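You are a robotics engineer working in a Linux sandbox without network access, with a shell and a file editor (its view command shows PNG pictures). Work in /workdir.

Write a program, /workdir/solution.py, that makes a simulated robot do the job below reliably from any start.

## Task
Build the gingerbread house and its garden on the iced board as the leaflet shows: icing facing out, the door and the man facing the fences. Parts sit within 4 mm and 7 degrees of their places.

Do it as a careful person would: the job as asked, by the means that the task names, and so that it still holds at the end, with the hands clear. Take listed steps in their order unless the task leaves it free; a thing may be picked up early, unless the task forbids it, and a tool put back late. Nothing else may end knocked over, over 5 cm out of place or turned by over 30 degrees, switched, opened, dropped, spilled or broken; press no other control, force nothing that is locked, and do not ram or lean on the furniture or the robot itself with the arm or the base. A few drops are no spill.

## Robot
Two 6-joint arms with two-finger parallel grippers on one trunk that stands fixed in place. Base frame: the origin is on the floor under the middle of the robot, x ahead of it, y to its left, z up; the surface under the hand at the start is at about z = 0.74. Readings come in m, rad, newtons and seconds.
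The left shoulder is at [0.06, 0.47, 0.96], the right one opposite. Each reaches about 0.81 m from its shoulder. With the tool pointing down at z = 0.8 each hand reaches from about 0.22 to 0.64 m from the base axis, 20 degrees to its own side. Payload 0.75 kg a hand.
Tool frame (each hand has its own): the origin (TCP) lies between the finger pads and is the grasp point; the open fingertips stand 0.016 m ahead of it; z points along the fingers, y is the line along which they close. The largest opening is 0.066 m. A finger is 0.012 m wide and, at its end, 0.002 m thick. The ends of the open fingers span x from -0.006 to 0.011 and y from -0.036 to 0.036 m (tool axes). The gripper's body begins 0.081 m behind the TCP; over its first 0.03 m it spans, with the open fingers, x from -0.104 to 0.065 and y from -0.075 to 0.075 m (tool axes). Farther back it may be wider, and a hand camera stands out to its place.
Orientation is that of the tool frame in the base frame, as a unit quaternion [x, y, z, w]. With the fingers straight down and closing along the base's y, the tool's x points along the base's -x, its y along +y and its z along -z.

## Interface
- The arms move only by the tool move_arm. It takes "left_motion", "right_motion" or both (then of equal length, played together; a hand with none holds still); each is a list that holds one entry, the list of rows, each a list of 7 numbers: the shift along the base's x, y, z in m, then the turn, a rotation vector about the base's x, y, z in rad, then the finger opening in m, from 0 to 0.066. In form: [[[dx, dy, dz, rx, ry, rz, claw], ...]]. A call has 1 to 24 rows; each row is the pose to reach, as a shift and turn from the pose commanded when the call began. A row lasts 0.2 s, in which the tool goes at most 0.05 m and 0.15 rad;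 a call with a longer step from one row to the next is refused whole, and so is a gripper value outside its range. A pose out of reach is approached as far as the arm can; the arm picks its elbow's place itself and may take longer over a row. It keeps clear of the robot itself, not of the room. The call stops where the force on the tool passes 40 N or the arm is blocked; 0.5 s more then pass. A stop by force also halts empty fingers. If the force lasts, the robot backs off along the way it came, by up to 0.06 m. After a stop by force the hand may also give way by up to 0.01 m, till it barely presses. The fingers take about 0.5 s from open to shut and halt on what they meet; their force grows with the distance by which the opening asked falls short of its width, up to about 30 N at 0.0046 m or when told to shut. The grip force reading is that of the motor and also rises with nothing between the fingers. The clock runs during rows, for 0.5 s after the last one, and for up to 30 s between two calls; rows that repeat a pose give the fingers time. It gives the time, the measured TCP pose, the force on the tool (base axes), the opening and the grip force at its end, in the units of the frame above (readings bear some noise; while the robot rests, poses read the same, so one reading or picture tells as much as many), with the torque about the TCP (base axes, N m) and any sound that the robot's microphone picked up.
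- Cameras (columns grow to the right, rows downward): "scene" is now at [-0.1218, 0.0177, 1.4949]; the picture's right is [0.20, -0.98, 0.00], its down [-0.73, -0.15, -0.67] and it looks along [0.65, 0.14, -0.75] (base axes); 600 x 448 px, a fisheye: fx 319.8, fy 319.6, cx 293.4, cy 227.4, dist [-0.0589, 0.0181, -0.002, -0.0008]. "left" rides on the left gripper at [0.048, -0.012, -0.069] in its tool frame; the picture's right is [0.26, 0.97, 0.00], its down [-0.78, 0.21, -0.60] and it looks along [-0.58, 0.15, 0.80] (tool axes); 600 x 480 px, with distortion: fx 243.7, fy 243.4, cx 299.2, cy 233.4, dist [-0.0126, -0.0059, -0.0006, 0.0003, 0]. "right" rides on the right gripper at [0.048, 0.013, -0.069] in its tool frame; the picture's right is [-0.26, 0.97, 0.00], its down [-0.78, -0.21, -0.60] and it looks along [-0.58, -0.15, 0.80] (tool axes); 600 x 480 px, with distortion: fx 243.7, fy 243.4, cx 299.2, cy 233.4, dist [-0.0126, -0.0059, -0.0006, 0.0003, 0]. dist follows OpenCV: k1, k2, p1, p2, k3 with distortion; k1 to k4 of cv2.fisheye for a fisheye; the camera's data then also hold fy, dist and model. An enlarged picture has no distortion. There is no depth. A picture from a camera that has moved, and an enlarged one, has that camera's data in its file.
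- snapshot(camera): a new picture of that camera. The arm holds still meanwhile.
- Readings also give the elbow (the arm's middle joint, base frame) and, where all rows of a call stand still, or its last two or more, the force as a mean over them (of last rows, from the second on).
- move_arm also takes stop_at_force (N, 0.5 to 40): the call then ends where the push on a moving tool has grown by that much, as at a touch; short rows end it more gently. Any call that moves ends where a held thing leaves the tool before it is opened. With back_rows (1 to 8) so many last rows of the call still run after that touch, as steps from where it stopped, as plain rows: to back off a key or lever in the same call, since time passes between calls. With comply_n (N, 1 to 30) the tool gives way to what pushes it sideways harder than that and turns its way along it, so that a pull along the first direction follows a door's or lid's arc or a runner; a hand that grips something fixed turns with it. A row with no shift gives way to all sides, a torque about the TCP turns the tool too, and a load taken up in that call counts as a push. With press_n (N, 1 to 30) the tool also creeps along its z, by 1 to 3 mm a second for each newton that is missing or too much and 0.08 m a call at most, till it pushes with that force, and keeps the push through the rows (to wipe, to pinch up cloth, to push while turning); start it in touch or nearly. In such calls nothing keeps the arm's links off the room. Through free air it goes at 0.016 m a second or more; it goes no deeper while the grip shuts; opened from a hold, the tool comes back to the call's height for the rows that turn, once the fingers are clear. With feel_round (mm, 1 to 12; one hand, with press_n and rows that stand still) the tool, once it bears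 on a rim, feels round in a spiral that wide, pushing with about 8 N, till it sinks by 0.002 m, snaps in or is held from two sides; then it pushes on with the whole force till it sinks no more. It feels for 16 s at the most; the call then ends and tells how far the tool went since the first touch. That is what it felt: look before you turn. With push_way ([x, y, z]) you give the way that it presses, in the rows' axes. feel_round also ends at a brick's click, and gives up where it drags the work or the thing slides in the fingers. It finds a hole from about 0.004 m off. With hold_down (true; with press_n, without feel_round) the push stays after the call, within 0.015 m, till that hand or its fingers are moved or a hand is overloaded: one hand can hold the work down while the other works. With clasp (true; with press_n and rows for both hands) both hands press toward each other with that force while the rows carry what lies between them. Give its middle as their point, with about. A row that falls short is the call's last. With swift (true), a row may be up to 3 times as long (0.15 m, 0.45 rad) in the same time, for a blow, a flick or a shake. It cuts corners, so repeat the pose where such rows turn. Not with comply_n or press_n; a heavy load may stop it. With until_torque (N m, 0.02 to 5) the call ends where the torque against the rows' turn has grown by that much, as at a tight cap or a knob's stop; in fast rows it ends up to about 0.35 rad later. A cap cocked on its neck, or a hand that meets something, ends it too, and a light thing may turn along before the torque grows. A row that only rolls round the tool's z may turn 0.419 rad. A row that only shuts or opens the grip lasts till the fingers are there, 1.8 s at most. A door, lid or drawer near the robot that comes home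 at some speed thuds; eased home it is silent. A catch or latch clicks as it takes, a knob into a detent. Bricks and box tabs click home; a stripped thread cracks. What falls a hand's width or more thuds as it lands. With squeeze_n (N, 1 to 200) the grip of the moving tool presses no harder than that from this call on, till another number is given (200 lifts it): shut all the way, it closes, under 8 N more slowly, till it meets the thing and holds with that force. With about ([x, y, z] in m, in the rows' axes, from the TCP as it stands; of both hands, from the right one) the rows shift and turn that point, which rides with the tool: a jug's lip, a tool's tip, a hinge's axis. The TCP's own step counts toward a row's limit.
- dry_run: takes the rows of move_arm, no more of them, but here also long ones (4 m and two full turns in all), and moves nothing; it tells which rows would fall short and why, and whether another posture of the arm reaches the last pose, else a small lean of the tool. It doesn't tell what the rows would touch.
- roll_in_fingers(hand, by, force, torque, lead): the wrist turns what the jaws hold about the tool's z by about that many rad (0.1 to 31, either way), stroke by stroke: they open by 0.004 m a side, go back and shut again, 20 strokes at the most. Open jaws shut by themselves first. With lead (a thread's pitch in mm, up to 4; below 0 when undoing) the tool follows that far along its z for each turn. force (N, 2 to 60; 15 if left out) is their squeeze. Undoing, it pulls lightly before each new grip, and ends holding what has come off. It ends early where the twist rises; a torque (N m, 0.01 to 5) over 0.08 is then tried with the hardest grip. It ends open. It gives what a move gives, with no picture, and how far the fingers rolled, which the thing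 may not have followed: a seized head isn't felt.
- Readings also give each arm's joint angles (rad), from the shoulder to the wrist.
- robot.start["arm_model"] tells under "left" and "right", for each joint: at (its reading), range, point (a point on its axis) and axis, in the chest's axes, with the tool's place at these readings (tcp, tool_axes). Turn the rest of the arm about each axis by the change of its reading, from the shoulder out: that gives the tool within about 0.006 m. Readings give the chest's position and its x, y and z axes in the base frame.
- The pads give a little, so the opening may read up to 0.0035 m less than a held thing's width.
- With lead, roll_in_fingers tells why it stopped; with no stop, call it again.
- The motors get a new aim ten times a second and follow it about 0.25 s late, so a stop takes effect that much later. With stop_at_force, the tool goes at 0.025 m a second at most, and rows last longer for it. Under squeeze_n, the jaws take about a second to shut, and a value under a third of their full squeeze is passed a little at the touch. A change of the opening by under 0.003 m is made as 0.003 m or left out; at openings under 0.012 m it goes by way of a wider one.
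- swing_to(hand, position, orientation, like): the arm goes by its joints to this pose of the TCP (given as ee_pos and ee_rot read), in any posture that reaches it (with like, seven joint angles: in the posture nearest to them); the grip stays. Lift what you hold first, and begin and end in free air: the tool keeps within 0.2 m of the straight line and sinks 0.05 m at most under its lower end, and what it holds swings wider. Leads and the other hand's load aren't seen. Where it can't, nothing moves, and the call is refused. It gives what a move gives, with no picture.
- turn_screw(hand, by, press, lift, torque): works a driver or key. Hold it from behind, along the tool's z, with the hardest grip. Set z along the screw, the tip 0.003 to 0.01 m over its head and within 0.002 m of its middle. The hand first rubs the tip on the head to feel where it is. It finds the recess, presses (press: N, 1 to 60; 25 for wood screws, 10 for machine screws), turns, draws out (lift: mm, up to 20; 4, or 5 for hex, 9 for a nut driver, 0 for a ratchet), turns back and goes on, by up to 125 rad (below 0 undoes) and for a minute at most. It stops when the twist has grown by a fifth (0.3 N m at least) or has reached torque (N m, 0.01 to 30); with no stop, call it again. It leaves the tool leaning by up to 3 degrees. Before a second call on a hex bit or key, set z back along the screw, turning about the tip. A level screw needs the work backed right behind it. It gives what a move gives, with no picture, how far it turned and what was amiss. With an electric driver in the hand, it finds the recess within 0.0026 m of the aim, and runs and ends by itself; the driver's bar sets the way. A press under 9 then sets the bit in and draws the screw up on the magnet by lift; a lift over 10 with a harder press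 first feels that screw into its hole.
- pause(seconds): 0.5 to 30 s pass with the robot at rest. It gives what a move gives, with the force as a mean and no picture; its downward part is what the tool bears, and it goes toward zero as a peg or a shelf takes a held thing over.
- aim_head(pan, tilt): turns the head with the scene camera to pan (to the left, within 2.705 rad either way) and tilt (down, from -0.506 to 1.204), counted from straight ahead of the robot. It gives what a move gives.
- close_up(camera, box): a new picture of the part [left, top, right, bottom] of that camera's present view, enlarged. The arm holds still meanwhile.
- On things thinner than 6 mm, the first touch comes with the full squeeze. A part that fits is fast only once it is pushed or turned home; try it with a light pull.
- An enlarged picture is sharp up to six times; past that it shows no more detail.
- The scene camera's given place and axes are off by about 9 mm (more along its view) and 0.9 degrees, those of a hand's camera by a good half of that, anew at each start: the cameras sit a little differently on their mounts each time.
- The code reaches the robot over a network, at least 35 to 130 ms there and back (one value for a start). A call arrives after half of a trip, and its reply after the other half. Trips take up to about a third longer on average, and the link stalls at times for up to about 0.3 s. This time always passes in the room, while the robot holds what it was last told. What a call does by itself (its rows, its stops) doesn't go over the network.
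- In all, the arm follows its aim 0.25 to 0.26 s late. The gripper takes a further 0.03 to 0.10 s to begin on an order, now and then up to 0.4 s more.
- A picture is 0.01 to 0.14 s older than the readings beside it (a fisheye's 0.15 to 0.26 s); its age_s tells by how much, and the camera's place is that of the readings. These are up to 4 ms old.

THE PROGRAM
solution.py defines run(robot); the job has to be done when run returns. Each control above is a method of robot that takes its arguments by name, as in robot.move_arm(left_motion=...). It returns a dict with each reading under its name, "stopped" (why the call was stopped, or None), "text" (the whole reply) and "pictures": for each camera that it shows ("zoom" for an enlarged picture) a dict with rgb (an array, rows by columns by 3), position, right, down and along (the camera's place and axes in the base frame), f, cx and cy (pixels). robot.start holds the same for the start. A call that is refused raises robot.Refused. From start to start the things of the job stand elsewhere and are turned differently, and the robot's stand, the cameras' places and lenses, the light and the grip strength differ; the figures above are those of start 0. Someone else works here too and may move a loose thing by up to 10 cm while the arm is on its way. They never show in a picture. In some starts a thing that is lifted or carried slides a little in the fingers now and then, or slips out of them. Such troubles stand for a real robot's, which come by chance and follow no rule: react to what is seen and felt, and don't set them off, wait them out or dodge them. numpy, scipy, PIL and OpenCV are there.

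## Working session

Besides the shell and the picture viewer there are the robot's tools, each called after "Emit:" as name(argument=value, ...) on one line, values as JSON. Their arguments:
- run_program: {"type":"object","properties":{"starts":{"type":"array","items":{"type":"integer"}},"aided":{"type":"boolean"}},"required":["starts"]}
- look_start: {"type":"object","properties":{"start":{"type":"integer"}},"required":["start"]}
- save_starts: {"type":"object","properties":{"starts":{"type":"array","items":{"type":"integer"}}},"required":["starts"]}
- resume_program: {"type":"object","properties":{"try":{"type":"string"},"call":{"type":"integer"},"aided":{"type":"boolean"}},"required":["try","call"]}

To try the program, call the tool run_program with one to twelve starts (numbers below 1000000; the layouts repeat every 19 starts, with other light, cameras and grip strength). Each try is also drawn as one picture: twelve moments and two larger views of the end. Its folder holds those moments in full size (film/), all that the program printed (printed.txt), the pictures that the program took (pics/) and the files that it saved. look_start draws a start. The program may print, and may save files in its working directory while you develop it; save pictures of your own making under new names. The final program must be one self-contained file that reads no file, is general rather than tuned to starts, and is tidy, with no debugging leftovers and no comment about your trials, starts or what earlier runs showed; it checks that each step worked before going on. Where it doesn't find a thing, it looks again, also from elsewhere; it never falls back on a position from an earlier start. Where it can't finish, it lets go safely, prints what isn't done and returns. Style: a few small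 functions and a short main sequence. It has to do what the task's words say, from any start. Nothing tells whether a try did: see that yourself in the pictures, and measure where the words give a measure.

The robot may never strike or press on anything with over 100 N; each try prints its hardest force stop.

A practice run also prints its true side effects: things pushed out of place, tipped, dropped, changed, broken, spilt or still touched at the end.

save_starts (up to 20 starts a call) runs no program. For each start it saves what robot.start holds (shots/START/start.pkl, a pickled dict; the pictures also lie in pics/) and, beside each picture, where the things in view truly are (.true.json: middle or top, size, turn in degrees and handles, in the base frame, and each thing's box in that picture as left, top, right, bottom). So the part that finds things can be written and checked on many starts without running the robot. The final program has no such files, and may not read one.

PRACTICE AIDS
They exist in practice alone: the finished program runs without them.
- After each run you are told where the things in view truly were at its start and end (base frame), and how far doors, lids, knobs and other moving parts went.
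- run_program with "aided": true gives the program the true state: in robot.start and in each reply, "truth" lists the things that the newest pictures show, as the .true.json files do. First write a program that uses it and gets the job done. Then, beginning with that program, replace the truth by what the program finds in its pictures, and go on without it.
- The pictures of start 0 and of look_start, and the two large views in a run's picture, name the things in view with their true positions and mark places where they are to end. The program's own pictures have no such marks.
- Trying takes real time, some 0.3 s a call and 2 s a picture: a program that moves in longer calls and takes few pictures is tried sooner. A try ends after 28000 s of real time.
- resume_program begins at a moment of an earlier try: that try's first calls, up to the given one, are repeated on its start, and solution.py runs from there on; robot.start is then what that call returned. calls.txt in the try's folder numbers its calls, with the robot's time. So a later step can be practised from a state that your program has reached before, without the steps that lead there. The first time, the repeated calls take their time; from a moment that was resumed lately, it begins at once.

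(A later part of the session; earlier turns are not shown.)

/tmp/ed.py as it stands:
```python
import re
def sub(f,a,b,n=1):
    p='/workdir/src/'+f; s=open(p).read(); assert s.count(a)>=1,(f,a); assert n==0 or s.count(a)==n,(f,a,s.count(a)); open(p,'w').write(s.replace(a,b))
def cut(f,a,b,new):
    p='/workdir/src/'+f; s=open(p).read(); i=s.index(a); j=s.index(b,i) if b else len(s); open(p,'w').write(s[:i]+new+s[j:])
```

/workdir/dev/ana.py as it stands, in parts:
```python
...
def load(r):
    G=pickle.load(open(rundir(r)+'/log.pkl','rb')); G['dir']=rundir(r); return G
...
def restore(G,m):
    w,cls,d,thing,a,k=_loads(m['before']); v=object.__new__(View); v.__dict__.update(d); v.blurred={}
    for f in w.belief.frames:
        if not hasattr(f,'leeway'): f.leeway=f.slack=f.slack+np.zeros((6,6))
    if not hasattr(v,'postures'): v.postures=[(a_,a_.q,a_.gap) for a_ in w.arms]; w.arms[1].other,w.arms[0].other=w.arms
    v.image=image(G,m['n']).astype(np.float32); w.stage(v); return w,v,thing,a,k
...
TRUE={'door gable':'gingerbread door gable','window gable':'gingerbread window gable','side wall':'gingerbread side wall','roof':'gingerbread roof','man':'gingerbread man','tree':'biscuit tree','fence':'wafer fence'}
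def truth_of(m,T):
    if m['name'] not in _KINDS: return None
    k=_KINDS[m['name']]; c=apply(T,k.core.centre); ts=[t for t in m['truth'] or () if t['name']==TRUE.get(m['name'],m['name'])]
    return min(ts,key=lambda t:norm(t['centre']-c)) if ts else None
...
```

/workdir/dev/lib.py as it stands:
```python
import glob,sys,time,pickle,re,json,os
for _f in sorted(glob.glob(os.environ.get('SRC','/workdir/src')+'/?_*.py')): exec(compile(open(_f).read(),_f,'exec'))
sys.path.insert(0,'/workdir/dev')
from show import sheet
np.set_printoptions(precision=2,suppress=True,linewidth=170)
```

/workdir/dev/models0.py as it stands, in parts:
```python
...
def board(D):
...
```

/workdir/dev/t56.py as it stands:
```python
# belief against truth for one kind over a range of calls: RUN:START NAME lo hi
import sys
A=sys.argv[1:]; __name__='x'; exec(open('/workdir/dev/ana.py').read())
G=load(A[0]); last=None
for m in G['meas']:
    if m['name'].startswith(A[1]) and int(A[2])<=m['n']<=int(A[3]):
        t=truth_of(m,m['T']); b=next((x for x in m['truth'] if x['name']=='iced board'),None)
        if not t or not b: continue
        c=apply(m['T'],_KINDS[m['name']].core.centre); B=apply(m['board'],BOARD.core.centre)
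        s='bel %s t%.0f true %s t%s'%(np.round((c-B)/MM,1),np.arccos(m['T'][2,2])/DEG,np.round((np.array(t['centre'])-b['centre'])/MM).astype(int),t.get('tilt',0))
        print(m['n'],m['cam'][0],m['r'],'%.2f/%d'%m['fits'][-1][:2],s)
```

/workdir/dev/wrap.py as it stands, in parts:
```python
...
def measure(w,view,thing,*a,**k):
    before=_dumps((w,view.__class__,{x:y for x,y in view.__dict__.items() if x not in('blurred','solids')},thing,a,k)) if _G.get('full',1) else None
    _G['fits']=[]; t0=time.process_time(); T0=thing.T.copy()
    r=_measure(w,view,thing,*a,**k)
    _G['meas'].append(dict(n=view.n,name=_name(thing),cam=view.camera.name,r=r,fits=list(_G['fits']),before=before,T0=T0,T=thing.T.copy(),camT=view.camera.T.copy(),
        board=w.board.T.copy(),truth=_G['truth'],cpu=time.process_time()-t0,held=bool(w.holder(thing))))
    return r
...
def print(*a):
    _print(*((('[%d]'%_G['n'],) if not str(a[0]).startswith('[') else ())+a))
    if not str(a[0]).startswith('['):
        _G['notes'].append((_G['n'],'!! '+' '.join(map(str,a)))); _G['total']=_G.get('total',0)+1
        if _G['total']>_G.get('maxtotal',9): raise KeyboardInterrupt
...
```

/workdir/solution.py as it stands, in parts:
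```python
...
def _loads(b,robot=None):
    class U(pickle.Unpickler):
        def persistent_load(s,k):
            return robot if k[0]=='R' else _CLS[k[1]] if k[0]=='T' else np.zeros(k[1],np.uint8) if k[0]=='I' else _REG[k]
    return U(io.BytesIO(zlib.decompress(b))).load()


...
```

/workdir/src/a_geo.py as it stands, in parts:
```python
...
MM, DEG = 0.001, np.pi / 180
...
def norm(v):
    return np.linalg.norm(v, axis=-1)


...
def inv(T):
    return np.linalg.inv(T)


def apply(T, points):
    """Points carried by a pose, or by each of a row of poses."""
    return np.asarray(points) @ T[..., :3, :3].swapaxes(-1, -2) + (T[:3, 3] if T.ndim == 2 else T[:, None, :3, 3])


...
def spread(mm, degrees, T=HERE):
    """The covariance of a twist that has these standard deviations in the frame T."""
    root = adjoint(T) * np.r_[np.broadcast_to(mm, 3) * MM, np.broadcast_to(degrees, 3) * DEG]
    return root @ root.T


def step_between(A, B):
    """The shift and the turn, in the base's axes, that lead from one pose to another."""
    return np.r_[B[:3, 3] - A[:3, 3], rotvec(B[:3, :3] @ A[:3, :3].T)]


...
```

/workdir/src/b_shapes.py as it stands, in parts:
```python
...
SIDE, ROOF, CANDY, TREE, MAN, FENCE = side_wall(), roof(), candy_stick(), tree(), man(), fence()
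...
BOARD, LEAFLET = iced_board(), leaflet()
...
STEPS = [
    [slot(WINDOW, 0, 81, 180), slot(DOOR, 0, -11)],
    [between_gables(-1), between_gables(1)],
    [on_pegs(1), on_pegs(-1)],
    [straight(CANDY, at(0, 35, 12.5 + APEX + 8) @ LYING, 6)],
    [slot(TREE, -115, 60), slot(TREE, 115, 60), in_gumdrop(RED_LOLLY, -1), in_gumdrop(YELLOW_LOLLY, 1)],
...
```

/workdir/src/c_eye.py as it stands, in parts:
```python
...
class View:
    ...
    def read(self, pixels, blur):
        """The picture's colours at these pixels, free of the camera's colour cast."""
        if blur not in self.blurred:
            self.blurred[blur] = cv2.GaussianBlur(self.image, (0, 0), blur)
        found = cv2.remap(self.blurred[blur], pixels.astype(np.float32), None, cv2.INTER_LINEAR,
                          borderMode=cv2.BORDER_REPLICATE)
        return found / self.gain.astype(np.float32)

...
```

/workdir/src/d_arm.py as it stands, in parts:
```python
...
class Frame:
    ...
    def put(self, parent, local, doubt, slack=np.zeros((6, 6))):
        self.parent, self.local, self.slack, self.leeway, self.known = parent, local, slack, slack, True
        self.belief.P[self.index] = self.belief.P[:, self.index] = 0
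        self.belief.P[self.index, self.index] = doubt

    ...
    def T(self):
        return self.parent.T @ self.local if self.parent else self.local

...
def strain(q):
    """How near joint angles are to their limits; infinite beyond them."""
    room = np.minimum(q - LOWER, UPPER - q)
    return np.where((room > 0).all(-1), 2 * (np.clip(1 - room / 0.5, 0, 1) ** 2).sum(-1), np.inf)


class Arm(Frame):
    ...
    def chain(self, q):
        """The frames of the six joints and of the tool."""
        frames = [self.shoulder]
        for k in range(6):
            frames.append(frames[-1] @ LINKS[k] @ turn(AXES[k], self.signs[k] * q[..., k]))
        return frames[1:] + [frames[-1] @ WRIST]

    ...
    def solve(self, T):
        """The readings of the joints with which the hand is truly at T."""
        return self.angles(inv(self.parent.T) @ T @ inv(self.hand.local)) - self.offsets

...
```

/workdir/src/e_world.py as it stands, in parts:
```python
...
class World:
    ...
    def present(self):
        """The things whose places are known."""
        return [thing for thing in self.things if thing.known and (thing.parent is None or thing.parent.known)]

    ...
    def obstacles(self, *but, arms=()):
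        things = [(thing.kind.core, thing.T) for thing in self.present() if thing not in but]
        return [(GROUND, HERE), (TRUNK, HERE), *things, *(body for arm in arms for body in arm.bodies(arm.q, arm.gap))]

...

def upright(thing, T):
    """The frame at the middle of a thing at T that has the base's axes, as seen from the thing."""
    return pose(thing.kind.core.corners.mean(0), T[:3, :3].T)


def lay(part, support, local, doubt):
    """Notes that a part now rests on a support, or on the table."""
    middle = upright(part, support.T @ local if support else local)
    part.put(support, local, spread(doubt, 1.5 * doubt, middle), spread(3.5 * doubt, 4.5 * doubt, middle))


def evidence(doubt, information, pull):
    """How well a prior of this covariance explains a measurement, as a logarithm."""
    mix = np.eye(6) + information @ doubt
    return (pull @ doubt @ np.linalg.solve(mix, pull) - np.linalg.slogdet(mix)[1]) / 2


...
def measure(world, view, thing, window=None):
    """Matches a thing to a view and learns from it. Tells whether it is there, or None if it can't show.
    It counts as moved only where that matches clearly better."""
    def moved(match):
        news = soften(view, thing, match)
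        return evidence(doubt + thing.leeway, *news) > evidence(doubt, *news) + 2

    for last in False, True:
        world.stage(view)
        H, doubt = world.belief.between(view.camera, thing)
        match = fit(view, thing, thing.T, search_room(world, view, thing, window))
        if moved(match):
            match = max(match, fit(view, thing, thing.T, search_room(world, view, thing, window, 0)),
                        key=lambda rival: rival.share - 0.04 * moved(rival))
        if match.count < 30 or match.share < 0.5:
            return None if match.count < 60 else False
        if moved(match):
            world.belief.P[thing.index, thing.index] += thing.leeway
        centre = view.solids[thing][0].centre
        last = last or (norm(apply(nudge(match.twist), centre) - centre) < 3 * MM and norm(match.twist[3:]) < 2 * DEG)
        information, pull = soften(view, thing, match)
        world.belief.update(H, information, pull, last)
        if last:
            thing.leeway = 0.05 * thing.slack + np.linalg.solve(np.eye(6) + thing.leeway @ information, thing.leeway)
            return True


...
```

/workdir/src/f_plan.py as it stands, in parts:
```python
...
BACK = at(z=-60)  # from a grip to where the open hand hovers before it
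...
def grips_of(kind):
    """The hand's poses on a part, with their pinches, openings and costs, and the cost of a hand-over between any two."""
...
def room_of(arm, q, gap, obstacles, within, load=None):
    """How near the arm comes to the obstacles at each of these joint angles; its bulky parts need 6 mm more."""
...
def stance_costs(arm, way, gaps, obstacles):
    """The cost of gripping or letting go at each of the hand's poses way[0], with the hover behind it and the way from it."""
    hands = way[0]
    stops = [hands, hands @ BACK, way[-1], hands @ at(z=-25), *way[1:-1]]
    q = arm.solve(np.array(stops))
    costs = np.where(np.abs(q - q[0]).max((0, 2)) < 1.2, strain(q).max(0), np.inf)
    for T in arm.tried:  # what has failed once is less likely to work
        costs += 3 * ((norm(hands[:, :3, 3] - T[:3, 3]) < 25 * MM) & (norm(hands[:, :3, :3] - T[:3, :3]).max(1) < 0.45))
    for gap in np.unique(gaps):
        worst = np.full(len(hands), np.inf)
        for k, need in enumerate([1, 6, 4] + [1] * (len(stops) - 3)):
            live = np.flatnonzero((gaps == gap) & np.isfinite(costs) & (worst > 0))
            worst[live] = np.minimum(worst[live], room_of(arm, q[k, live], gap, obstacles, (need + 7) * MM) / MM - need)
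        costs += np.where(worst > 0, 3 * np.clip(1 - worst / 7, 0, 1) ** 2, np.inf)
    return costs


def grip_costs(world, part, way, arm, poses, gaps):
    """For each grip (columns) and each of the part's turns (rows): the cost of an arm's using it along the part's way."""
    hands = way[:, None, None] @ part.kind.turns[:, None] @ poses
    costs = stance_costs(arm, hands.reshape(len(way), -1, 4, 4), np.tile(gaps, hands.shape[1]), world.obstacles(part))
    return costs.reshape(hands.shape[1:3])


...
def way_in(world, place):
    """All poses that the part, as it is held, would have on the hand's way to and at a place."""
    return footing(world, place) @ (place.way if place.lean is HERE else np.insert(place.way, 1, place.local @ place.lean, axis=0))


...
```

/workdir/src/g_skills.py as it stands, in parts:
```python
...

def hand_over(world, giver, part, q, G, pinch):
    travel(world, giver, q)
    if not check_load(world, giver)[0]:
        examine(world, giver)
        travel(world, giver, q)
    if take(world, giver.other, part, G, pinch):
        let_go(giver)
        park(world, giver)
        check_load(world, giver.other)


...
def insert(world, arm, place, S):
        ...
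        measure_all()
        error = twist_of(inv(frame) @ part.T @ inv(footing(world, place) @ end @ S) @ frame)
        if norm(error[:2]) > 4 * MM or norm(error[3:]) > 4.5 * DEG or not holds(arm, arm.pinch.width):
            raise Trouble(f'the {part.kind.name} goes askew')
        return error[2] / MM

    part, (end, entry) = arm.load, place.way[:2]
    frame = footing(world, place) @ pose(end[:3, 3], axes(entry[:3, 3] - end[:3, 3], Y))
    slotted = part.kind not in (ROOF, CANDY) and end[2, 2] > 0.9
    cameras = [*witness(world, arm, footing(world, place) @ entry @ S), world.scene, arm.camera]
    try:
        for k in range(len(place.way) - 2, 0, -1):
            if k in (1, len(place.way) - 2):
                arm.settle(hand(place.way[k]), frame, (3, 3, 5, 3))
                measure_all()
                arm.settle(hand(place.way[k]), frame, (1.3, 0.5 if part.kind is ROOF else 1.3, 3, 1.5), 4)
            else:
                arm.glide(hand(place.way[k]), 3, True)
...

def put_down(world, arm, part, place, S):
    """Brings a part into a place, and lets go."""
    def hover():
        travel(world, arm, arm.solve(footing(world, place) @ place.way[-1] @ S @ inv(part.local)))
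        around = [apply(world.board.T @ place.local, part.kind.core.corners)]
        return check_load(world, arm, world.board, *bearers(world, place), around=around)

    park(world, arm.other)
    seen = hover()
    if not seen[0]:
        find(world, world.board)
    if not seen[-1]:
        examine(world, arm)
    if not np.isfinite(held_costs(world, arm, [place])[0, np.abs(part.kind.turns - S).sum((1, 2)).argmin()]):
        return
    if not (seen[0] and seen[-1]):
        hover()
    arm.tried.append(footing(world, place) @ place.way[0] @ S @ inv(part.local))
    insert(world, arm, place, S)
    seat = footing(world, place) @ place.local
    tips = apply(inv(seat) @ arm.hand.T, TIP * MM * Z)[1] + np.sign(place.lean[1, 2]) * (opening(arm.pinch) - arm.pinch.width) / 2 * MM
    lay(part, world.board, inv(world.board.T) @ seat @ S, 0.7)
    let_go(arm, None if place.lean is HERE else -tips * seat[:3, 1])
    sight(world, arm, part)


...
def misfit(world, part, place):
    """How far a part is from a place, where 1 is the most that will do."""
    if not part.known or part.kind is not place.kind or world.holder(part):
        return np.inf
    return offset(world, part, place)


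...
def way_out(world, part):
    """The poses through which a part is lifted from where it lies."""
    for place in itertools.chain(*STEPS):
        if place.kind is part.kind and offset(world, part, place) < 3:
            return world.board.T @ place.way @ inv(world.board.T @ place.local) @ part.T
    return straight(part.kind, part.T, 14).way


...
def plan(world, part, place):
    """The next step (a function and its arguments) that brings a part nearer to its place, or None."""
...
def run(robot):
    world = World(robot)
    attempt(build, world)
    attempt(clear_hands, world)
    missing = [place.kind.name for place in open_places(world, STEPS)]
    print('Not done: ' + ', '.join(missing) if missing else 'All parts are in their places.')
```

View /workdir/pics/m.png

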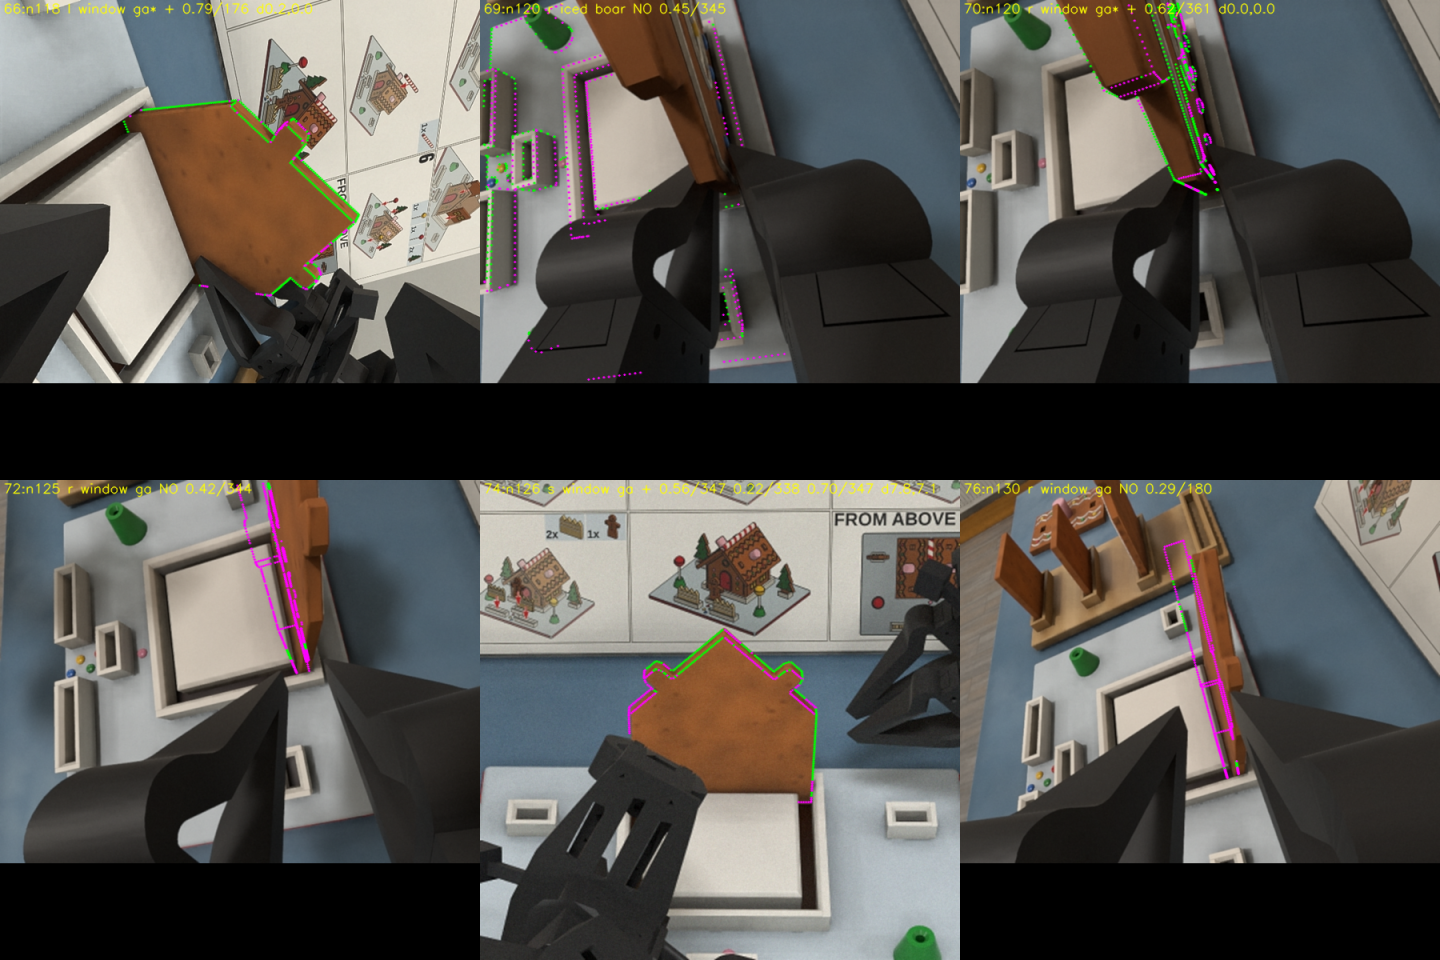

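```bash
cd /workdir; timeout 100 python dev/ana.py 17:121 tr2 116 126 2>&1 | cut -c1-200 | head -20; timeout 100 python dev/t56.py 17:121 window 192 470 | cut -c1-90 | awk 'NR%2==1' ; timeout 100 python dev/t56.py 17:121 door 250 440 | cut -c1-90 | awk 'NR%3==1'
```

```text
64:n116 r icNO0.5/392 wi*+0.6/359 e(0.5 -0.5 -1.0) y90/90 t4/3
66:n118 l ic+0.8/379 wi*+0.8/176 e(0.8 -0.8 -1.3) y89/90 t4/3
68:n119 s ic+0.7/307 wi*+0.8/154 e(0.6 -0.7 -1.3) y89/90 t4/3
70:n120 r icNO0.4/345 wi*+0.6/361 e(0.6 -0.7 -1.3) y89/90 t4/3
72:n125 r ic+0.6/367 wiNO0.4/344 e(-11.0 0.5 -0.1) y90/90 t0/12
74:n126 s ic+0.8/366 wi+0.7/347 e(-8.1 0.6 7.1) y90/90 t7/12
#126 pick_up right window gable
192 l True 0.76/132 bel [-102.2   60.2  171.1] t30 true [-103   60  170] t31
195 l True 0.87/150 bel [66.8  0.5 95.1] t11 true [67  0 96] t11
200 s True 0.44/58 bel [66.4 -0.7 72.9] t10 true [67  0 73] t11
205 r True 0.70/208 bel [68.7  0.3 69.2] t12 true [69  1 71] t12
207 l True 0.70/149 bel [68.7 -0.  69.1] t12 true [69  1 71] t12
210 s True 0.45/56 bel [69.7 -0.9 67.9] t12 true [70  0 68] t13
216 l True 0.87/115 bel [81.6  0.3 57.5] t0 true [81  1 58] t0
274 s True 0.87/370 bel [81.5  0.  57.2] t0 true [81  1 58] t0
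279 r True 0.80/165 bel [82.  -0.1 57.1] t0 true [81  1 58] t0
281 l True 0.74/140 bel [82.1 -0.1 57.1] t0 true [81  1 58] t0
286 s True 0.90/191 bel [83.5 -0.  57.3] t1 true [82  1 58] t1
293 r False 0.16/158 bel [83.6  0.  57.4] t0 true [91  1 57] t12
295 l False 0.19/115 bel [88.   0.2 64.1] t3 true [91  1 57] t12
298 s True 0.89/201 bel [89.2  0.1 56.2] t7 true [87  1 58] t7
338 s True 0.95/198 bel [87.6 -0.1 55. ] t5 true [85  1 58] t5
343 l True 0.85/248 bel [86.2 -0.2 56.9] t4 true [85  1 58] t5
345 r None 0.48/45 bel [86.3 -0.1 56.8] t4 true [85  1 58] t5
351 s True 0.94/132 bel [86.2 -0.1 56.9] t4 true [85  1 58] t5
354 l True 0.84/264 bel [86.2 -0.1 56.9] t4 true [85  1 58] t5
356 r None 0.39/51 bel [86.2 -0.1 56.9] t4 true [85  1 58] t5
359 s True 0.97/152 bel [86.2 -0.1 57. ] t4 true [85  1 58] t5
362 l True 0.88/271 bel [86.2 -0.1 57. ] t5 true [85  1 58] t5
364 r None 0.42/45 bel [86.2 -0.1 57. ] t5 true [85  1 58] t5
379 s True 0.97/290 bel [86.2 -0.1 57. ] t5 true [85  1 58] t5
384 r True 0.84/163 bel [85.7  0.2 57. ] t6 true [85  1 58] t5
390 r True 0.80/166 bel [92.9 -4.4 84.1] t11 true [93 -4 85] t11
395 r True 0.80/136 bel [69.2  0.9 99.6] t13 true [69  1 99] t12
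402 s True 0.80/157 bel [73.3 -5.5 71.2] t12 true [74 -5 71] t12
409 l True 0.76/124 bel [67.1  1.2 65.3] t12 true [68  1 65] t12
411 r True 0.71/94 bel [67.   1.2 65.3] t12 true [68  1 65] t12
414 s True 0.58/116 bel [67.7  1.3 62.8] t12 true [68  1 62] t12
420 r True 0.82/107 bel [80.4  0.3 57.3] t1 true [79  0 58] t2
250 l True 0.66/235 bel [-11.   -0.4  57.7] t0 true [-13   0  58] t0
274 s True 0.93/450 bel [-11.   -0.2  57.3] t0 true [-13   0  58] t0
280 s True 0.91/450 bel [-11.3  -0.2  57.4] t0 true [-13   0  58] t0
286 s False 0.25/450 bel [-11.4  -0.2  57.5] t0 true [-22   0  57] t10
294 s False 0.40/450 bel [-11.4  -0.2  57.5] t0 true [-22   0  57] t10
298 s True 0.91/450 bel [-15.2  -0.1  51.7] t9 true [-22   0  57] t10
339 r None 0.00/0 bel [-15.4  -0.2  51.8] t9 true [-22   0  57] t10
345 r None 0.00/0 bel [-19.7  -0.2  56.5] t10 true [-22   0  57] t10
352 r None 0.00/0 bel [-19.9  -0.2  56.7] t10 true [-22   0  57] t11
356 r None 0.00/0 bel [-20.   -0.2  56.7] t10 true [-22   0  57] t10
360 r None 0.00/12 bel [-20.   -0.3  56.7] t10 true [-22   0  57] t10
364 r True 0.69/44 bel [-16.1  -0.2  58.2] t5 true [-16   0  58] t4
431 l True 0.75/196 bel [-19.3  -0.2  57.3] t9 true [-21   0  58] t9
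439 l True 0.70/194 bel [-19.2  -0.7  95.5] t8 true [-21  -1  96] t8
```

```bash
cd /workdir; cat > dev/t57.py <<'EOF'
# true leans of gables and walls that stand on the board, over time
import sys
A=sys.argv[1:]; __name__='x'; exec(open('/workdir/dev/ana.py').read())
for R in sorted(os.listdir('/workdir/runs')):
    if R[:3] not in A: continue
    G=load(R); out={}
    for c in G['calls']:
        tr=c[3].get('truth') or (); b=next((x for x in tr if x['name']=='iced board'),None)
        if not b or not c[3].get('pictures'): continue
        for t in tr:
            d=np.round((np.array(t['centre'])-b['centre'])/MM).astype(int)
            if 'gable' in t['name'] and abs(d[1])<8 and 52<d[2]<61:
                k=t['name'][12:14]; v=t.get('tilt',0)*(1 if d[0]>=(81 if k=='wi' else -12) else -1); L=out.setdefault(k,[(0,0)])
                if abs(v-L[-1][1])>2: L.append((c[0],v))
    print(R[1:3]+':'+R[9:],*(k+' '+' '.join('%d:%d'%x for x in L[1:]) for k,L in out.items()),sep=' | ')
EOF
timeout 400 python dev/t57.py 014 017 | cut -c1-260
```

```text
14:37 | wi 357:4 365:1 | do 293:-6 301:0
14:50 | wi 276:4 281:12 285:0 | do 
14:51 | wi 349:6 354:0 | do 
14:52 | wi 383:-3 390:0
14:57 | wi 225:-5 253:1 | do 
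14:59 | wi  | do 230:-9 234:0
14:62 | wi 174:3 175:0 230:6 286:0 | do 
14:64 | wi  | do 200:-5 258:1
14:65 | wi 481:6 486:2 633:-1 | do 420:-6 424:-1
14:68 | wi  | do 259:-6 264:0 448:3 453:0
14:80 | wi  | do 
14:85 | wi  | do 
17:115 | wi 244:6 334:0 | do 182:-4 191:0 280:-6 325:0
17:117 | wi  | do 347:3 358:0
17:120 | wi 234:5 246:0 | do 173:-5 179:0
17:121 | wi 118:-3 125:12 216:0 293:12 297:8 299:5 420:-2 541:1 | do 285:-10 362:-5 389:0 409:-11 457:0
17:122 | wi  | do 155:-4 159:0
17:123 | do 466:-9 519:0 | wi 253:-11 259:0 351:4 356:9 409:3 481:0
17:124 | wi  | do 198:-6 207:0 263:-3 268:-6 272:0
17:127 | wi  | do 240:-8 252:0
17:128 | wi  | do 194:-6 199:-1 253:-4 258:1
17:129 | wi 247:17 300:1 | do 188:-6 197:0
17:130 | wi 236:4 246:1 | do 345:3 355:0
17:131 | wi 301:4 362:0 | do 198:-4 208:0
```

```bash
cd /workdir; timeout 100 python dev/t56.py 17:121 window 555 600 | cut -c1-90; cat > /tmp/d4.py <<'EOF'
__name__='x'; exec(open('/workdir/dev/ana.py').read())
G=load('17:121'); print(sorted(G['cks'])[-14:])
w=_loads(G['cks'][640][1]); P=list(itertools.chain(*STEPS))
for p in P[:6]: 
    t=min(w.things,key=lambda t:misfit(w,t,p)); print(p.kind.name,'%.2f'%misfit(w,t,p),np.round(step_between(p.local,t.local)/[MM,MM,MM,DEG,DEG,DEG],1))
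print(w.board.T[:3,3])
place=P[6]; part=next(t for t in w.things if t.kind is CANDY); g=grips_of(CANDY)
for arm in w.arms:
    print(arm.name,grip_costs(w,part,way_in(w,place),arm,g.poses,g.gaps).min(),grip_costs(w,part,way_out(w,part),arm,g.poses,g.gaps).min())
print(plan(w,part,place))
EOF
timeout 200 python /tmp/d4.py | cut -c1-200; timeout 100 python dev/ana.py 17:121 ls 634 665 | cut -c1-600
```

```text
564 s True 0.88/80 bel [80.5 -0.  58. ] t0 true [81  1 58] t0
565 l True 0.85/38 bel [80.5 -0.  58.1] t0 true [81  1 58] t0
569 r True 0.70/90 bel [82.3 -0.4 56.6] t0 true [81  1 58] t0
570 s True 0.84/38 bel [82.5 -0.4 56.5] t0 true [81  1 58] t0
571 l True 0.97/33 bel [82.4 -0.5 56.5] t0 true [81  1 58] t0
573 r True 0.66/63 bel [81.9 -0.5 57.1] t0 true [81  1 58] t0
574 s True 0.86/33 bel [81.9 -0.6 57. ] t0 true [81  1 58] t0
575 l True 0.97/39 bel [81.9 -0.7 57. ] t0 true [81  1 58] t0
577 r True 0.56/37 bel [83.  -2.5 55.8] t1 true [82  1 58] t0
578 s None 0.49/29 bel [83.  -2.5 55.8] t1 true [82  1 58] t0
579 l True 0.93/42 bel [83.6 -1.6 55.1] t1 true [82  1 58] t0
592 s None 0.74/27 bel [83.6 -1.6 55.1] t1 true [81  1 58] t0
596 s None 0.84/28 bel [83.6 -1.6 55.1] t1 true [81  1 58] t0
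598 r None 0.75/19 bel [83.6 -1.6 55.1] t1 true [81  1 58] t0
[560, 598, 604, 616, 622, 634, 640, 641, 643, 654, 660, 661, 663, 674]
window gable 1.21 [ 1.3  2.5 -2.4 -0.1  0.5 -0.3]
door gable 0.49 [-0.1  0.1 -0.1 -1.4  0.   0.4]
side wall 0.68 [-2.9  1.8  0.   0.1  2.7 -0.2]
side wall 0.05 [-0.1 -0.  -0.1  0.2  0.2  0.2]
roof 0.43 [   0.9    1.1   -0.1 -127.4    0.  -127.1]
roof 0.59 [  -0.2    1.8   -0.8  127.3    0.2 -127.2]
[ 0.51 -0.    0.74]
left inf inf
right inf 0.0001701017505853013
None
553:n634 r window ga none 0.42/20
#634 !! no grip gets the window gable to its place
554:n637 s iced boar + 0.88/443 d0.0,0.0 | 555:n638 s window ga none 0.78/28 | 556:n640 r window ga none 0.75/25
#640 !! no grip gets the window gable to its place
#641 !! no grip gets the candy stick to its place
557:n642 s candy res + 0.83/238 d0.0,0.0 | 558:n643 s candy sti + 0.85/163 d0.3,0.1
#643 !! no grip gets the candy stick to its place
559:n644 s iced boar + 0.87/443 d0.0,0.0 | 560:n645 s side wall none 0.00/0 | 561:n646 s side wall none 0.00/9 | 562:n647 s door gabl + 0.88/386 d0.0,0.0 | 563:n648 s window ga none 0.83/27 | 564:n649 s roof + 0.78/450 d0.0,0.0 | 565:n650 s roof + 0.81/450 d0.0,0.0 | 566:n651 s iced boar + 0.87/441 d0.0,0.0 | 567:n652 s window ga none 0.78/28 | 568:n654 r window ga none 0.66/17
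#654 !! no grip gets the window gable to its place
569:n657 s iced boar + 0.88/442 d0.0,0.0 | 570:n658 s window ga none 0.83/27 | 571:n660 r window ga none 0.86/17
#660 !! no grip gets the window gable to its place
#661 !! no grip gets the candy stick to its place
572:n662 s candy res + 0.84/234 d0.1,0.0 | 573:n663 s candy sti + 0.82/165 d0.2,0.1
#663 !! no grip gets the candy stick to its place
574:n664 s iced boar + 0.88/441 d0.0,0.0 | 575:n665 s side wall none 0.00/0
```

```bash
cd /workdir; cat > /tmp/d5.py <<'EOF'
__name__='x'; exec(open('/workdir/dev/ana.py').read())
G=load('17:121')
w=_loads(G['cks'][641][1]); P=list(itertools.chain(*STEPS))
place=P[6]; part=next(t for t in w.things if t.kind is CANDY); g=grips_of(CANDY); way=way_in(w,place)
for arm in w.arms:
    print(arm.name,np.round(arm.offsets/DEG,1))
    hands=(way[0]@part.kind.turns[:,None]@g.poses).reshape(-1,4,4); Pn=g.pinches*len(part.kind.turns)
    q=arm.solve(np.array([hands,hands@BACK,way[-1]@inv(way[0])@hands])); ok=np.isfinite(strain(q).max(0)); print('reach',ok.sum(),'of',len(ok))
    rows=[]
    for k in np.flatnonzero(ok):
        r=[room_of(arm,q[j,k,None],22,w.obstacles(part),0.02)[0]/MM for j in range(len(q))]
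        rows.append((r[0],k,r))
    for m,k,r in sorted(rows,key=lambda x:-x[0])[:6]: print('     ',np.round(Pn[k].point),'z',hands[k][:3,2],'y',hands[k][:3,1],np.round(r,1),np.round(strain(q[:,k]),1),[t.kind.name for t in w.present() if t is not part and room_of(arm,q[0,k,None],22,[(t.kind.core,t.T)],0.02)[0]<0.002])
EOF
timeout 200 python /tmp/d5.py | cut -c1-200
```

```text
left [ 0.3  0.3 -0.4 -0.2 -2.  -0.4]
reach 787 of 5664
      [ 0  0 45] z [ 0.5   0.   -0.87] y [ 0. -1. -0.] [ 0.7 20.  20. ] [1.5 0.7 2.1] ['roof', 'roof']
      [ 0  0 45] z [ 0.97  0.   -0.26] y [ 0. -1. -0.] [ 0.6 20.  20. ] [0.4 0.1 0.2] ['roof', 'roof']
      [ 0  0 45] z [ 0.92  0.   -0.38] y [ 0. -1. -0.] [ 0.5 20.  20. ] [0.3 0.  0.1] ['roof', 'roof']
      [ 0  0 22] z [ 0.92  0.   -0.38] y [ 0. -1. -0.] [ 0.5 20.  20. ] [0.4 0.1 0.2] ['roof', 'roof']
      [0 0 0] z [ 0.92  0.   -0.38] y [ 0. -1. -0.] [ 0.5 20.  20. ] [0.6 0.1 0.4] ['roof', 'roof']
      [0 0 0] z [ 0.92  0.   -0.38] y [ 0. -1. -0.] [ 0.5 20.  20. ] [0.6 0.1 0.4] ['roof', 'roof']
right [-1.7  0.4 -0.6  3.3  1.1  0.6]
reach 800 of 5664
      [ 0  0 45] z [ 0.5   0.   -0.87] y [ 0. -1. -0.] [ 0.7 20.  20. ] [0.9 0.4 1.4] ['roof', 'roof']
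      [ 0  0 45] z [ 0.97  0.   -0.26] y [ 0. -1. -0.] [ 0.6 20.  20. ] [0.3 0.1 0.2] ['roof', 'roof']
      [ 0  0 45] z [ 0.92  0.   -0.38] y [ 0. -1. -0.] [ 0.5 20.  20. ] [0.2 0.  0.1] ['roof', 'roof']
      [ 0  0 22] z [ 0.92  0.   -0.38] y [ 0. -1. -0.] [ 0.5 20.  20. ] [0.3 0.  0.2] ['roof', 'roof']
      [0 0 0] z [ 0.92  0.   -0.38] y [ 0. -1. -0.] [ 0.5 20.  20. ] [0.5 0.1 0.3] ['roof', 'roof']
      [0 0 0] z [ 0.92  0.   -0.38] y [ 0. -1. -0.] [ 0.5 20.  20. ] [0.5 0.1 0.3] ['roof', 'roof']
```

```bash
cd /workdir; sed -n 60,80p dev/ana.py | cut -c1-250; cat > dev/t58.py <<'EOF'
# sequences of measurements of parts standing on the board, under another slack: VARIANT RUN:START...
import sys
A=sys.argv[1:]; __name__='x'; exec(open('/workdir/dev/ana.py').read())
def slack_of(t,w):
    mid=upright(t,t.T)
    return dict(a=spread(1,1,mid)+spread((0,0,1),(5,2,0)),b=spread(0.6,0.7,mid)+spread((0,0,0.8),(5,2.5,0)))[A[0]]+(spread(0,(0,4.5,0)) if t.kind.round else 0)
rows=[]
for R in A[1:]:
    G=load(R); run={}
    for m in G['meas']:
        if m['held'] or m['name'] not in TRUE and 'lolli' not in m['name'] or m['name']=='roof': continue
        w,v,t,a,k=restore(G,m)
        if t.parent is not w.board or t.local[2,2]<0.9 or a or k: continue
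        i=w.things.index(t); old=t.local.copy(); fresh=np.allclose(t.leeway,t.slack)
        if i in run and np.allclose(run[i][3],old,atol=1.5e-3):
            local,P,leeway,_=run[i]; t.put(w.board,local,P,slack_of(t,w)); t.leeway=t.slack if fresh else leeway
        else: t.slack=t.leeway=slack_of(t,w)
        r=measure(w,v,t); run[i]=t.local,w.belief.P[t.index,t.index].copy(),t.leeway,inv(m['board'])@m['T']
        tr=truth_of(m,m['T']); b=next((x for x in m['truth'] if x['name']=='iced board'),None)
        if not tr or not b: continue
        def err(T,B): return norm(apply(T,t.kind.core.centre)-apply(B,BOARD.core.centre)-np.array(tr['centre'])+b['centre'])/MM,np.arccos(T[2,2].clip(-1,1))/DEG
        (e0,t0),(e1,t1)=err(m['T'],m['board']),err(t.T,w.board.T); rows.append((R,m['n'],m['cam'][0],m['name'][:6],m['r'],r,e0,e1,t0,t1,tr.get('tilt',0)))
pickle.dump(rows,open('/tmp/t58_%s_%s.pkl'%(A[0],A[1][3:]),'wb'))
EOF
(timeout 575 python dev/t58.py a 17:121 17:115 17:128 17:129 17:123 > /tmp/o1 2>&1 & timeout 575 python dev/t58.py b 17:121 17:115 17:128 17:129 17:123 > /tmp/o2 2>&1; wait); tail -3 /tmp/o1 /tmp/o2; cat > dev/t58s.py <<'EOF'
import pickle,sys,glob,collections,numpy as np
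for V in sys.argv[1:]:
    rows=[r for f in glob.glob('/tmp/t58_%s_*.pkl'%V) for r in pickle.load(open(f,'rb'))]
    print(V,len(rows),collections.Counter((r[4],r[5]) for r in rows))
    for name in sorted({r[3] for r in rows}):
        x=np.array([r[6:] for r in rows if r[3]==name]); print('  ',name,len(x),'pos old/new mean %.2f %.2f'%tuple(x[:,:2].mean(0)),'>2.5: %d %d'%tuple((x[:,:2]>2.5).sum(0)),'tilt err %.2f %.2f'%tuple(np.abs(x[:,2:4]-x[:,4:]).mean(0)))
    print(' | '.join('%s n%d %s %s %s>%s e%.0f>%.0f t%.0f>%.0f/%d'%(r[0][3:],*r[1:4],str(r[4])[0],str(r[5])[0],*r[6:]) for r in rows if r[7]>r[6]+1.2 or (r[5] is False and r[4])))
EOF
python dev/t58s.py a b | cut -c1-1500
```

```text
TRUE={'door gable':'gingerbread door gable','window gable':'gingerbread window gable','side wall':'gingerbread side wall','roof':'gingerbread roof','man':'gingerbread man','tree':'biscuit tree','fence':'wafer fence'}
def truth_of(m,T):
    if m['name'] not in _KINDS: return None
    k=_KINDS[m['name']]; c=apply(T,k.core.centre); ts=[t for t in m['truth'] or () if t['name']==TRUE.get(m['name'],m['name'])]
    return min(ts,key=lambda t:norm(t['centre']-c)) if ts else None
def board_error(G):
    ms=[m for m in G['meas'] if m['name']=='iced board' and m['r'] and truth_of(m,m['T'])]
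    return lambda n:(lambda m:m['T'][:3,3]-np.r_[truth_of(m,m['T'])['centre'][:2],TABLE])(min(ms,key=lambda m:abs(m['n']-n)))
if __name__=='__main__' and cmd=='tr':
    be=board_error(G); lo,hi=int(sys.argv[3]),int(sys.argv[4])
    for i,m in enumerate(G['meas']):
        if lo<=m['n']<=hi and (sys.argv[5] in m['name']) and (t:=truth_of(m,m['T'])):
            c=_KINDS[m['name']].core.centre; f=lambda T:'%s y%.0f t%.0f'%(((apply(T,c)-t['centre']-be(m['n']))/MM).round(1),np.degrees(np.arctan2(T[1,0],T[0,0])),np.degrees(np.arccos(T[2,2])))
            print(line(i,m),'| before',f(m['T0']),'| after',f(m['T']),'| true',t['yaw'],t['tilt'])
if __name__=='__main__' and cmd=='tr2':
    be=board_error(G); lo,hi=int(sys.argv[3]),int(sys.argv[4]); items=[]
    for n,ms in itertools.groupby(enumerate(G['meas']),key=lambda x:x[1]['n']):
        ms=list(ms); i,m=ms[-1]
        if lo<=n<=hi:
            s='%d:n%d %s '%(i,n,m['cam'][0])+' '.join('%s%s%s%.1f/%d'%(x['name'][:2],'*'*x['held'],{True:'+',False:'NO',None:'_'}[x['r']],*x['fits'][-1][:2]) for _,x in ms)
            if t:=truth_of(m,m['T']):
a 929 Counter({(True, True): 633, (None, None): 260, (False, True): 15, (None, True): 11, (True, None): 6, (False, False): 2, (True, False): 2})
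   door g 373 pos old/new mean 1.60 1.29 >2.5: 27 11 tilt err 0.56 0.43
   fence 16 pos old/new mean 1.50 1.48 >2.5: 0 0 tilt err 0.31 0.19
   man 8 pos old/new mean 0.67 0.66 >2.5: 0 0 tilt err 0.10 0.13
   red lo 12 pos old/new mean 1.51 1.50 >2.5: 1 1 tilt err 1.29 1.26
   side w 74 pos old/new mean 1.60 1.48 >2.5: 5 6 tilt err 0.87 0.50
   tree 24 pos old/new mean 1.80 1.78 >2.5: 2 2 tilt err 0.17 0.16
   window 410 pos old/new mean 2.35 1.65 >2.5: 82 40 tilt err 1.08 0.51
   yellow 12 pos old/new mean 1.58 1.50 >2.5: 0 0 tilt err 1.80 1.64
121 n577 r window T>T e4>7 t1>5/0 | 121 n578 s window N>T e4>7 t1>5/0 | 123 n373 s side w T>F e4>3 t1>0/6 | 123 n625 l window T>F e1>1 t0>0/0
b 929 Counter({(True, True): 632, (None, None): 260, (False, True): 16, (None, True): 11, (True, None): 6, (True, False): 3, (False, False): 1})
   door g 373 pos old/new mean 1.60 1.28 >2.5: 27 11 tilt err 0.56 0.47
   fence 16 pos old/new mean 1.50 1.51 >2.5: 0 0 tilt err 0.31 0.18
   man 8 pos old/new mean 0.67 0.65 >2.5: 0 0 tilt err 0.10 0.14
   red lo 12 pos old/new mean 1.51 1.49 >2.5: 1 1 tilt err 1.29 1.30
   side w 74 pos old/new mean 1.60 1.49 >2.5: 5 7 tilt err 0.87 0.47
   tree 24 pos old/new mean 1.80 1.78 >2.5: 2 2 tilt err 0.17 0.17
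   window 410 pos old/new mean 2.35 1.64 >2.5: 82 37 tilt err 1.08 0.49
   yellow 12 pos old/new mean 1.58 1.52 >2.5: 0 0 tilt err 1.80 1.57
123 n306 l side w T>F e4>3 t0>0/6 | 123 n373 s side w T>F e4>3 t1>0/6 | 123 n625 l window T>F e1>1 t0>0/0tail: option used in invalid context -- 3
```

```bash
cd /workdir; timeout 100 python dev/ana.py 17:123 ls | grep '#' | cut -c1-52 | sed 's/pick_up/PU/;s/put_down/PD/;s/hand_over/HO/;s/left/l/;s/right/r/' | tr '\n' ' '; echo; timeout 100 python dev/t56.py 17:123 side 296 410 | cut -c1-90 | awk 'NR%2==1' | head -30
```

```text
#67 PU l window gable #81 HO l window gable #82 !! the l arm stopped: stopped in row 5 (left  #90 shove l window gable #107 !! no grip gets the window gable to its place #112 !! no grip gets the window gable to its place #113 PU l door gable #119 !! the fingers missed the door gable #130 PU l door gable #141 PD l door gable #169 PU l window gable #180 HO l window gable #198 HO r window gable #215 HO l window gable #233 PD r window gable #266 PU l side wall #276 PD l side wall #306 PU l side wall #319 HO l side wall #335 PD r side wall #377 PU r window gable #387 PD r window gable #409 PU r window gable #419 !! the r arm stopped: stopped in row 7 (rig #419 PD r window gable #423 HO r window gable #439 HO l window gable #456 PD r window gable #492 PU r door gable #502 PD r door gable #533 PU l roof #544 PD l roof #569 PU r roof #580 !! the r arm stopped: stopped in row 7 (rig #592 PU r roof #603 PD r roof #631 PU l roof #643 PD l roof #681 PU r candy stick #691 HO r candy stick #708 HO l candy stick #723 PD r candy stick #756 PU r tree #767 HO r tree #783 PD l tree #809 !! the tree doesn't go in #812 PD l tree #834 PU r tree #851 PD r tree #877 PU r red lollipop #890 PD r red lollipop #913 PU r yellow lollipop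 #926 PD r yellow lollipop #965 PU r man #976 PD r man #997 PU r fence #1009 PD r fence #1030 PU r fence #1042 PD r fence #1084 !! All parts are in their places. 
296 s True 0.74/55 bel [36.2 58.  40. ] t16 true [37 57 40] t17
299 r True 0.92/134 bel [35.5 59.9 35.7] t16 true [36 59 36] t17
301 l True 0.82/103 bel [35.4 59.8 35.7] t16 true [36 59 36] t17
311 l True 0.85/450 bel [-96.  280.1  26.6] t0 true [-92 280  27] t0
318 s True 0.95/450 bel [-95.6 281.1  66.5] t0 true [-93 280  67] t0
322 s True 0.93/281 bel [-124.5   37.7  171.1] t4 true [-123   38  173] t4
325 r True 0.89/378 bel [-123.3   37.4  173.3] t4 true [-123   38  175] t4
334 s True 0.87/187 bel [-121.3   37.9  176.5] t5 true [-122   39  178] t4
339 s True 0.75/201 bel [ 35.2 -85.1  69.6] t16 true [ 33 -85  71] t18
344 l True 0.93/233 bel [ 31.2 -67.1  62.4] t16 true [ 30 -67  63] t17
346 r True 0.75/202 bel [ 31.2 -66.8  62.5] t16 true [ 30 -67  63] t17
352 s True 0.77/38 bel [ 36.4 -58.3  45.7] t16 true [ 35 -59  45] t18
356 l True 0.94/171 bel [ 37.5 -58.4  39. ] t16 true [ 37 -60  39] t17
358 r True 0.79/172 bel [ 37.7 -58.5  39.2] t16 true [ 37 -60  40] t17
361 s True 0.68/42 bel [ 37.2 -59.6  34.8] t16 true [ 36 -61  35] t18
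367 r True 0.68/446 bel [ 38.  -49.8  28.6] t0 true [ 35 -50  29] t0
373 s True 0.65/187 bel [35.2 52.1 28.6] t1 true [35 48 29] t6
```

```bash
cd /workdir; cat > /tmp/e5.py <<'EOF'
exec(open('/tmp/ed.py').read())
cut('e_world.py','def lay(','def evidence(','''def lay(part, support, local, doubt):
    """Notes that a part now rests on a support. One that stands in a slot can hardly shift, but can come to lean."""
    middle = upright(part, support.T @ local)
    leaning = spread(0.7, 0.8, middle) + spread((0, 0, 0.8), (5, 5 if part.kind.round else 2.5, 0))
    part.put(support, local, spread(doubt, 1.5 * doubt, middle), leaning if stands(part.kind, local) else spread(2.5, 3.2, middle))


''')
sub('e_world.py','''def upright(thing, T):''','''def stands(kind, local):
    return kind not in (ROOF, CANDY) and local[2, 2] > 0.9


def upright(thing, T):''')
sub('g_skills.py','''    slotted = part.kind not in (ROOF, CANDY) and end[2, 2] > 0.9
''','''    slotted = stands(part.kind, end)
''')
sub('e_world.py','''        return evidence(doubt + thing.leeway, *news) > evidence(doubt, *news) + 2
''','''        return evidence(doubt + thing.leeway, *news) > evidence(doubt, *news) + 2
''')
sub('e_world.py','''                        key=lambda rival: rival.share - 0.04 * moved(rival))
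''','''                        key=lambda rival: rival.share - (0.04 if rival.count >= 60 else 1) * moved(rival))
''')
sub('e_world.py','''It counts as moved only where that matches clearly better."""''','''It counts as moved only where enough of it shows and that matches clearly better."""''')
sub('f_plan.py','''            live = np.flatnonzero((gaps == gap) & np.isfinite(costs) & (worst > 0))
''','''            live = np.flatnonzero((gaps == gap) & np.isfinite(costs) & (worst > -1.5))
''')
sub('f_plan.py','''        costs += np.where(worst > 0, 3 * np.clip(1 - worst / 7, 0, 1) ** 2, np.inf)
''','''        costs += np.where(worst > -1.5, 3 * np.clip(1 - worst / 7, 0, 1) ** 2 + 25 * (worst < 0), np.inf)
''')
sub('f_plan.py','''with the hover behind it and the way from it."""''','''with the hover behind it and the way from it.
    One that may brush past something is a last resort."""''')
EOF
python /tmp/e5.py; grep -n "stands" src/*.py | cut -c1-150; timeout 200 python /tmp/d4.py | tail -3 | cut -c1-100; timeout 100 python dev/ana.py 17:122 ls 30 110 | grep -o "#.*\|n[0-9]* . yellow[^|]*\|n[0-9]* . red[^|]*" | tr '\n' ' '; cat dev/t42.py | head -12
```

```text
src/b_shapes.py:20:    can be laid down. A thing without pinches is steady: it always stands level on the table."""
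src/c_eye.py:275:        """Points on the table and on what stands on it that show a lone solid's main colours, the likeliest first."""
src/c_eye.py:285:        """The likeliest spots on the table for a group that stands level."""
src/c_eye.py:298:        """The likeliest poses near a spot for a group that stands level."""
src/e_world.py:18:        self.stands = [self.add(kind) for kind in STANDS]
src/e_world.py:19:        for stand in self.stands:
src/e_world.py:77:def stands(kind, local):
src/e_world.py:87:    """Notes that a part now rests on a support. One that stands in a slot can hardly shift, but can come to lean."""
src/e_world.py:90:    part.put(support, local, spread(doubt, 1.5 * doubt, middle), leaning if stands(part.kind, local) else spread(2.5, 3.2, middle))
src/g_skills.py:90:    fixed = thing.kind.steady or thing.parent in (world.board, *world.stands) and attempt(find, world, thing.parent)
src/g_skills.py:134:    for tries, thing in itertools.product((3, 5), (world.leaflet, world.board, *world.stands)):
src/g_skills.py:137:    for thing in world.board, world.leaflet, *world.stands[:2]:
src/g_skills.py:153:        if seen[-1] or seen[0] and part.parent in world.stands and part.kind is not CANDY:
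src/g_skills.py:300:    slotted = stands(part.kind, end)
       [ 0.68,  0.26,  0.68, -0.01],
       [ 0.71,  0.  , -0.71,  0.01],
       [ 0.  ,  0.  ,  0.  ,  1.  ]]), Pinch(point=(0, 0, 0), axis=array([1., 0., 0.]), width=13, de
#62 pick_up left window gable #72 put_down left window gable #95 pick_up left door gable #108 put_down left door gable # contact sheet of raw pictures by call number: RUN:START COLS SCALE n n n (or lo-hi)
import sys
__name__='x'; exec(open('/workdir/dev/ana.py').read())
G=load(sys.argv[1]); pics={c[0]:c[2].get('camera') for c in G['calls'] if c[3].get('pictures')}; ns=[]
for a in sys.argv[4:]:
    lo,hi=(map(int,a.split('-')) if '-' in a else (int(a),int(a))); ns+=[n for n in pics if lo<=n<=hi]
sheet([np.ascontiguousarray(image(G,n)) for n in ns],'/workdir/pics/m.png',int(sys.argv[2]),float(sys.argv[3]),['%d %s'%(n,pics[n]) for n in ns])
```

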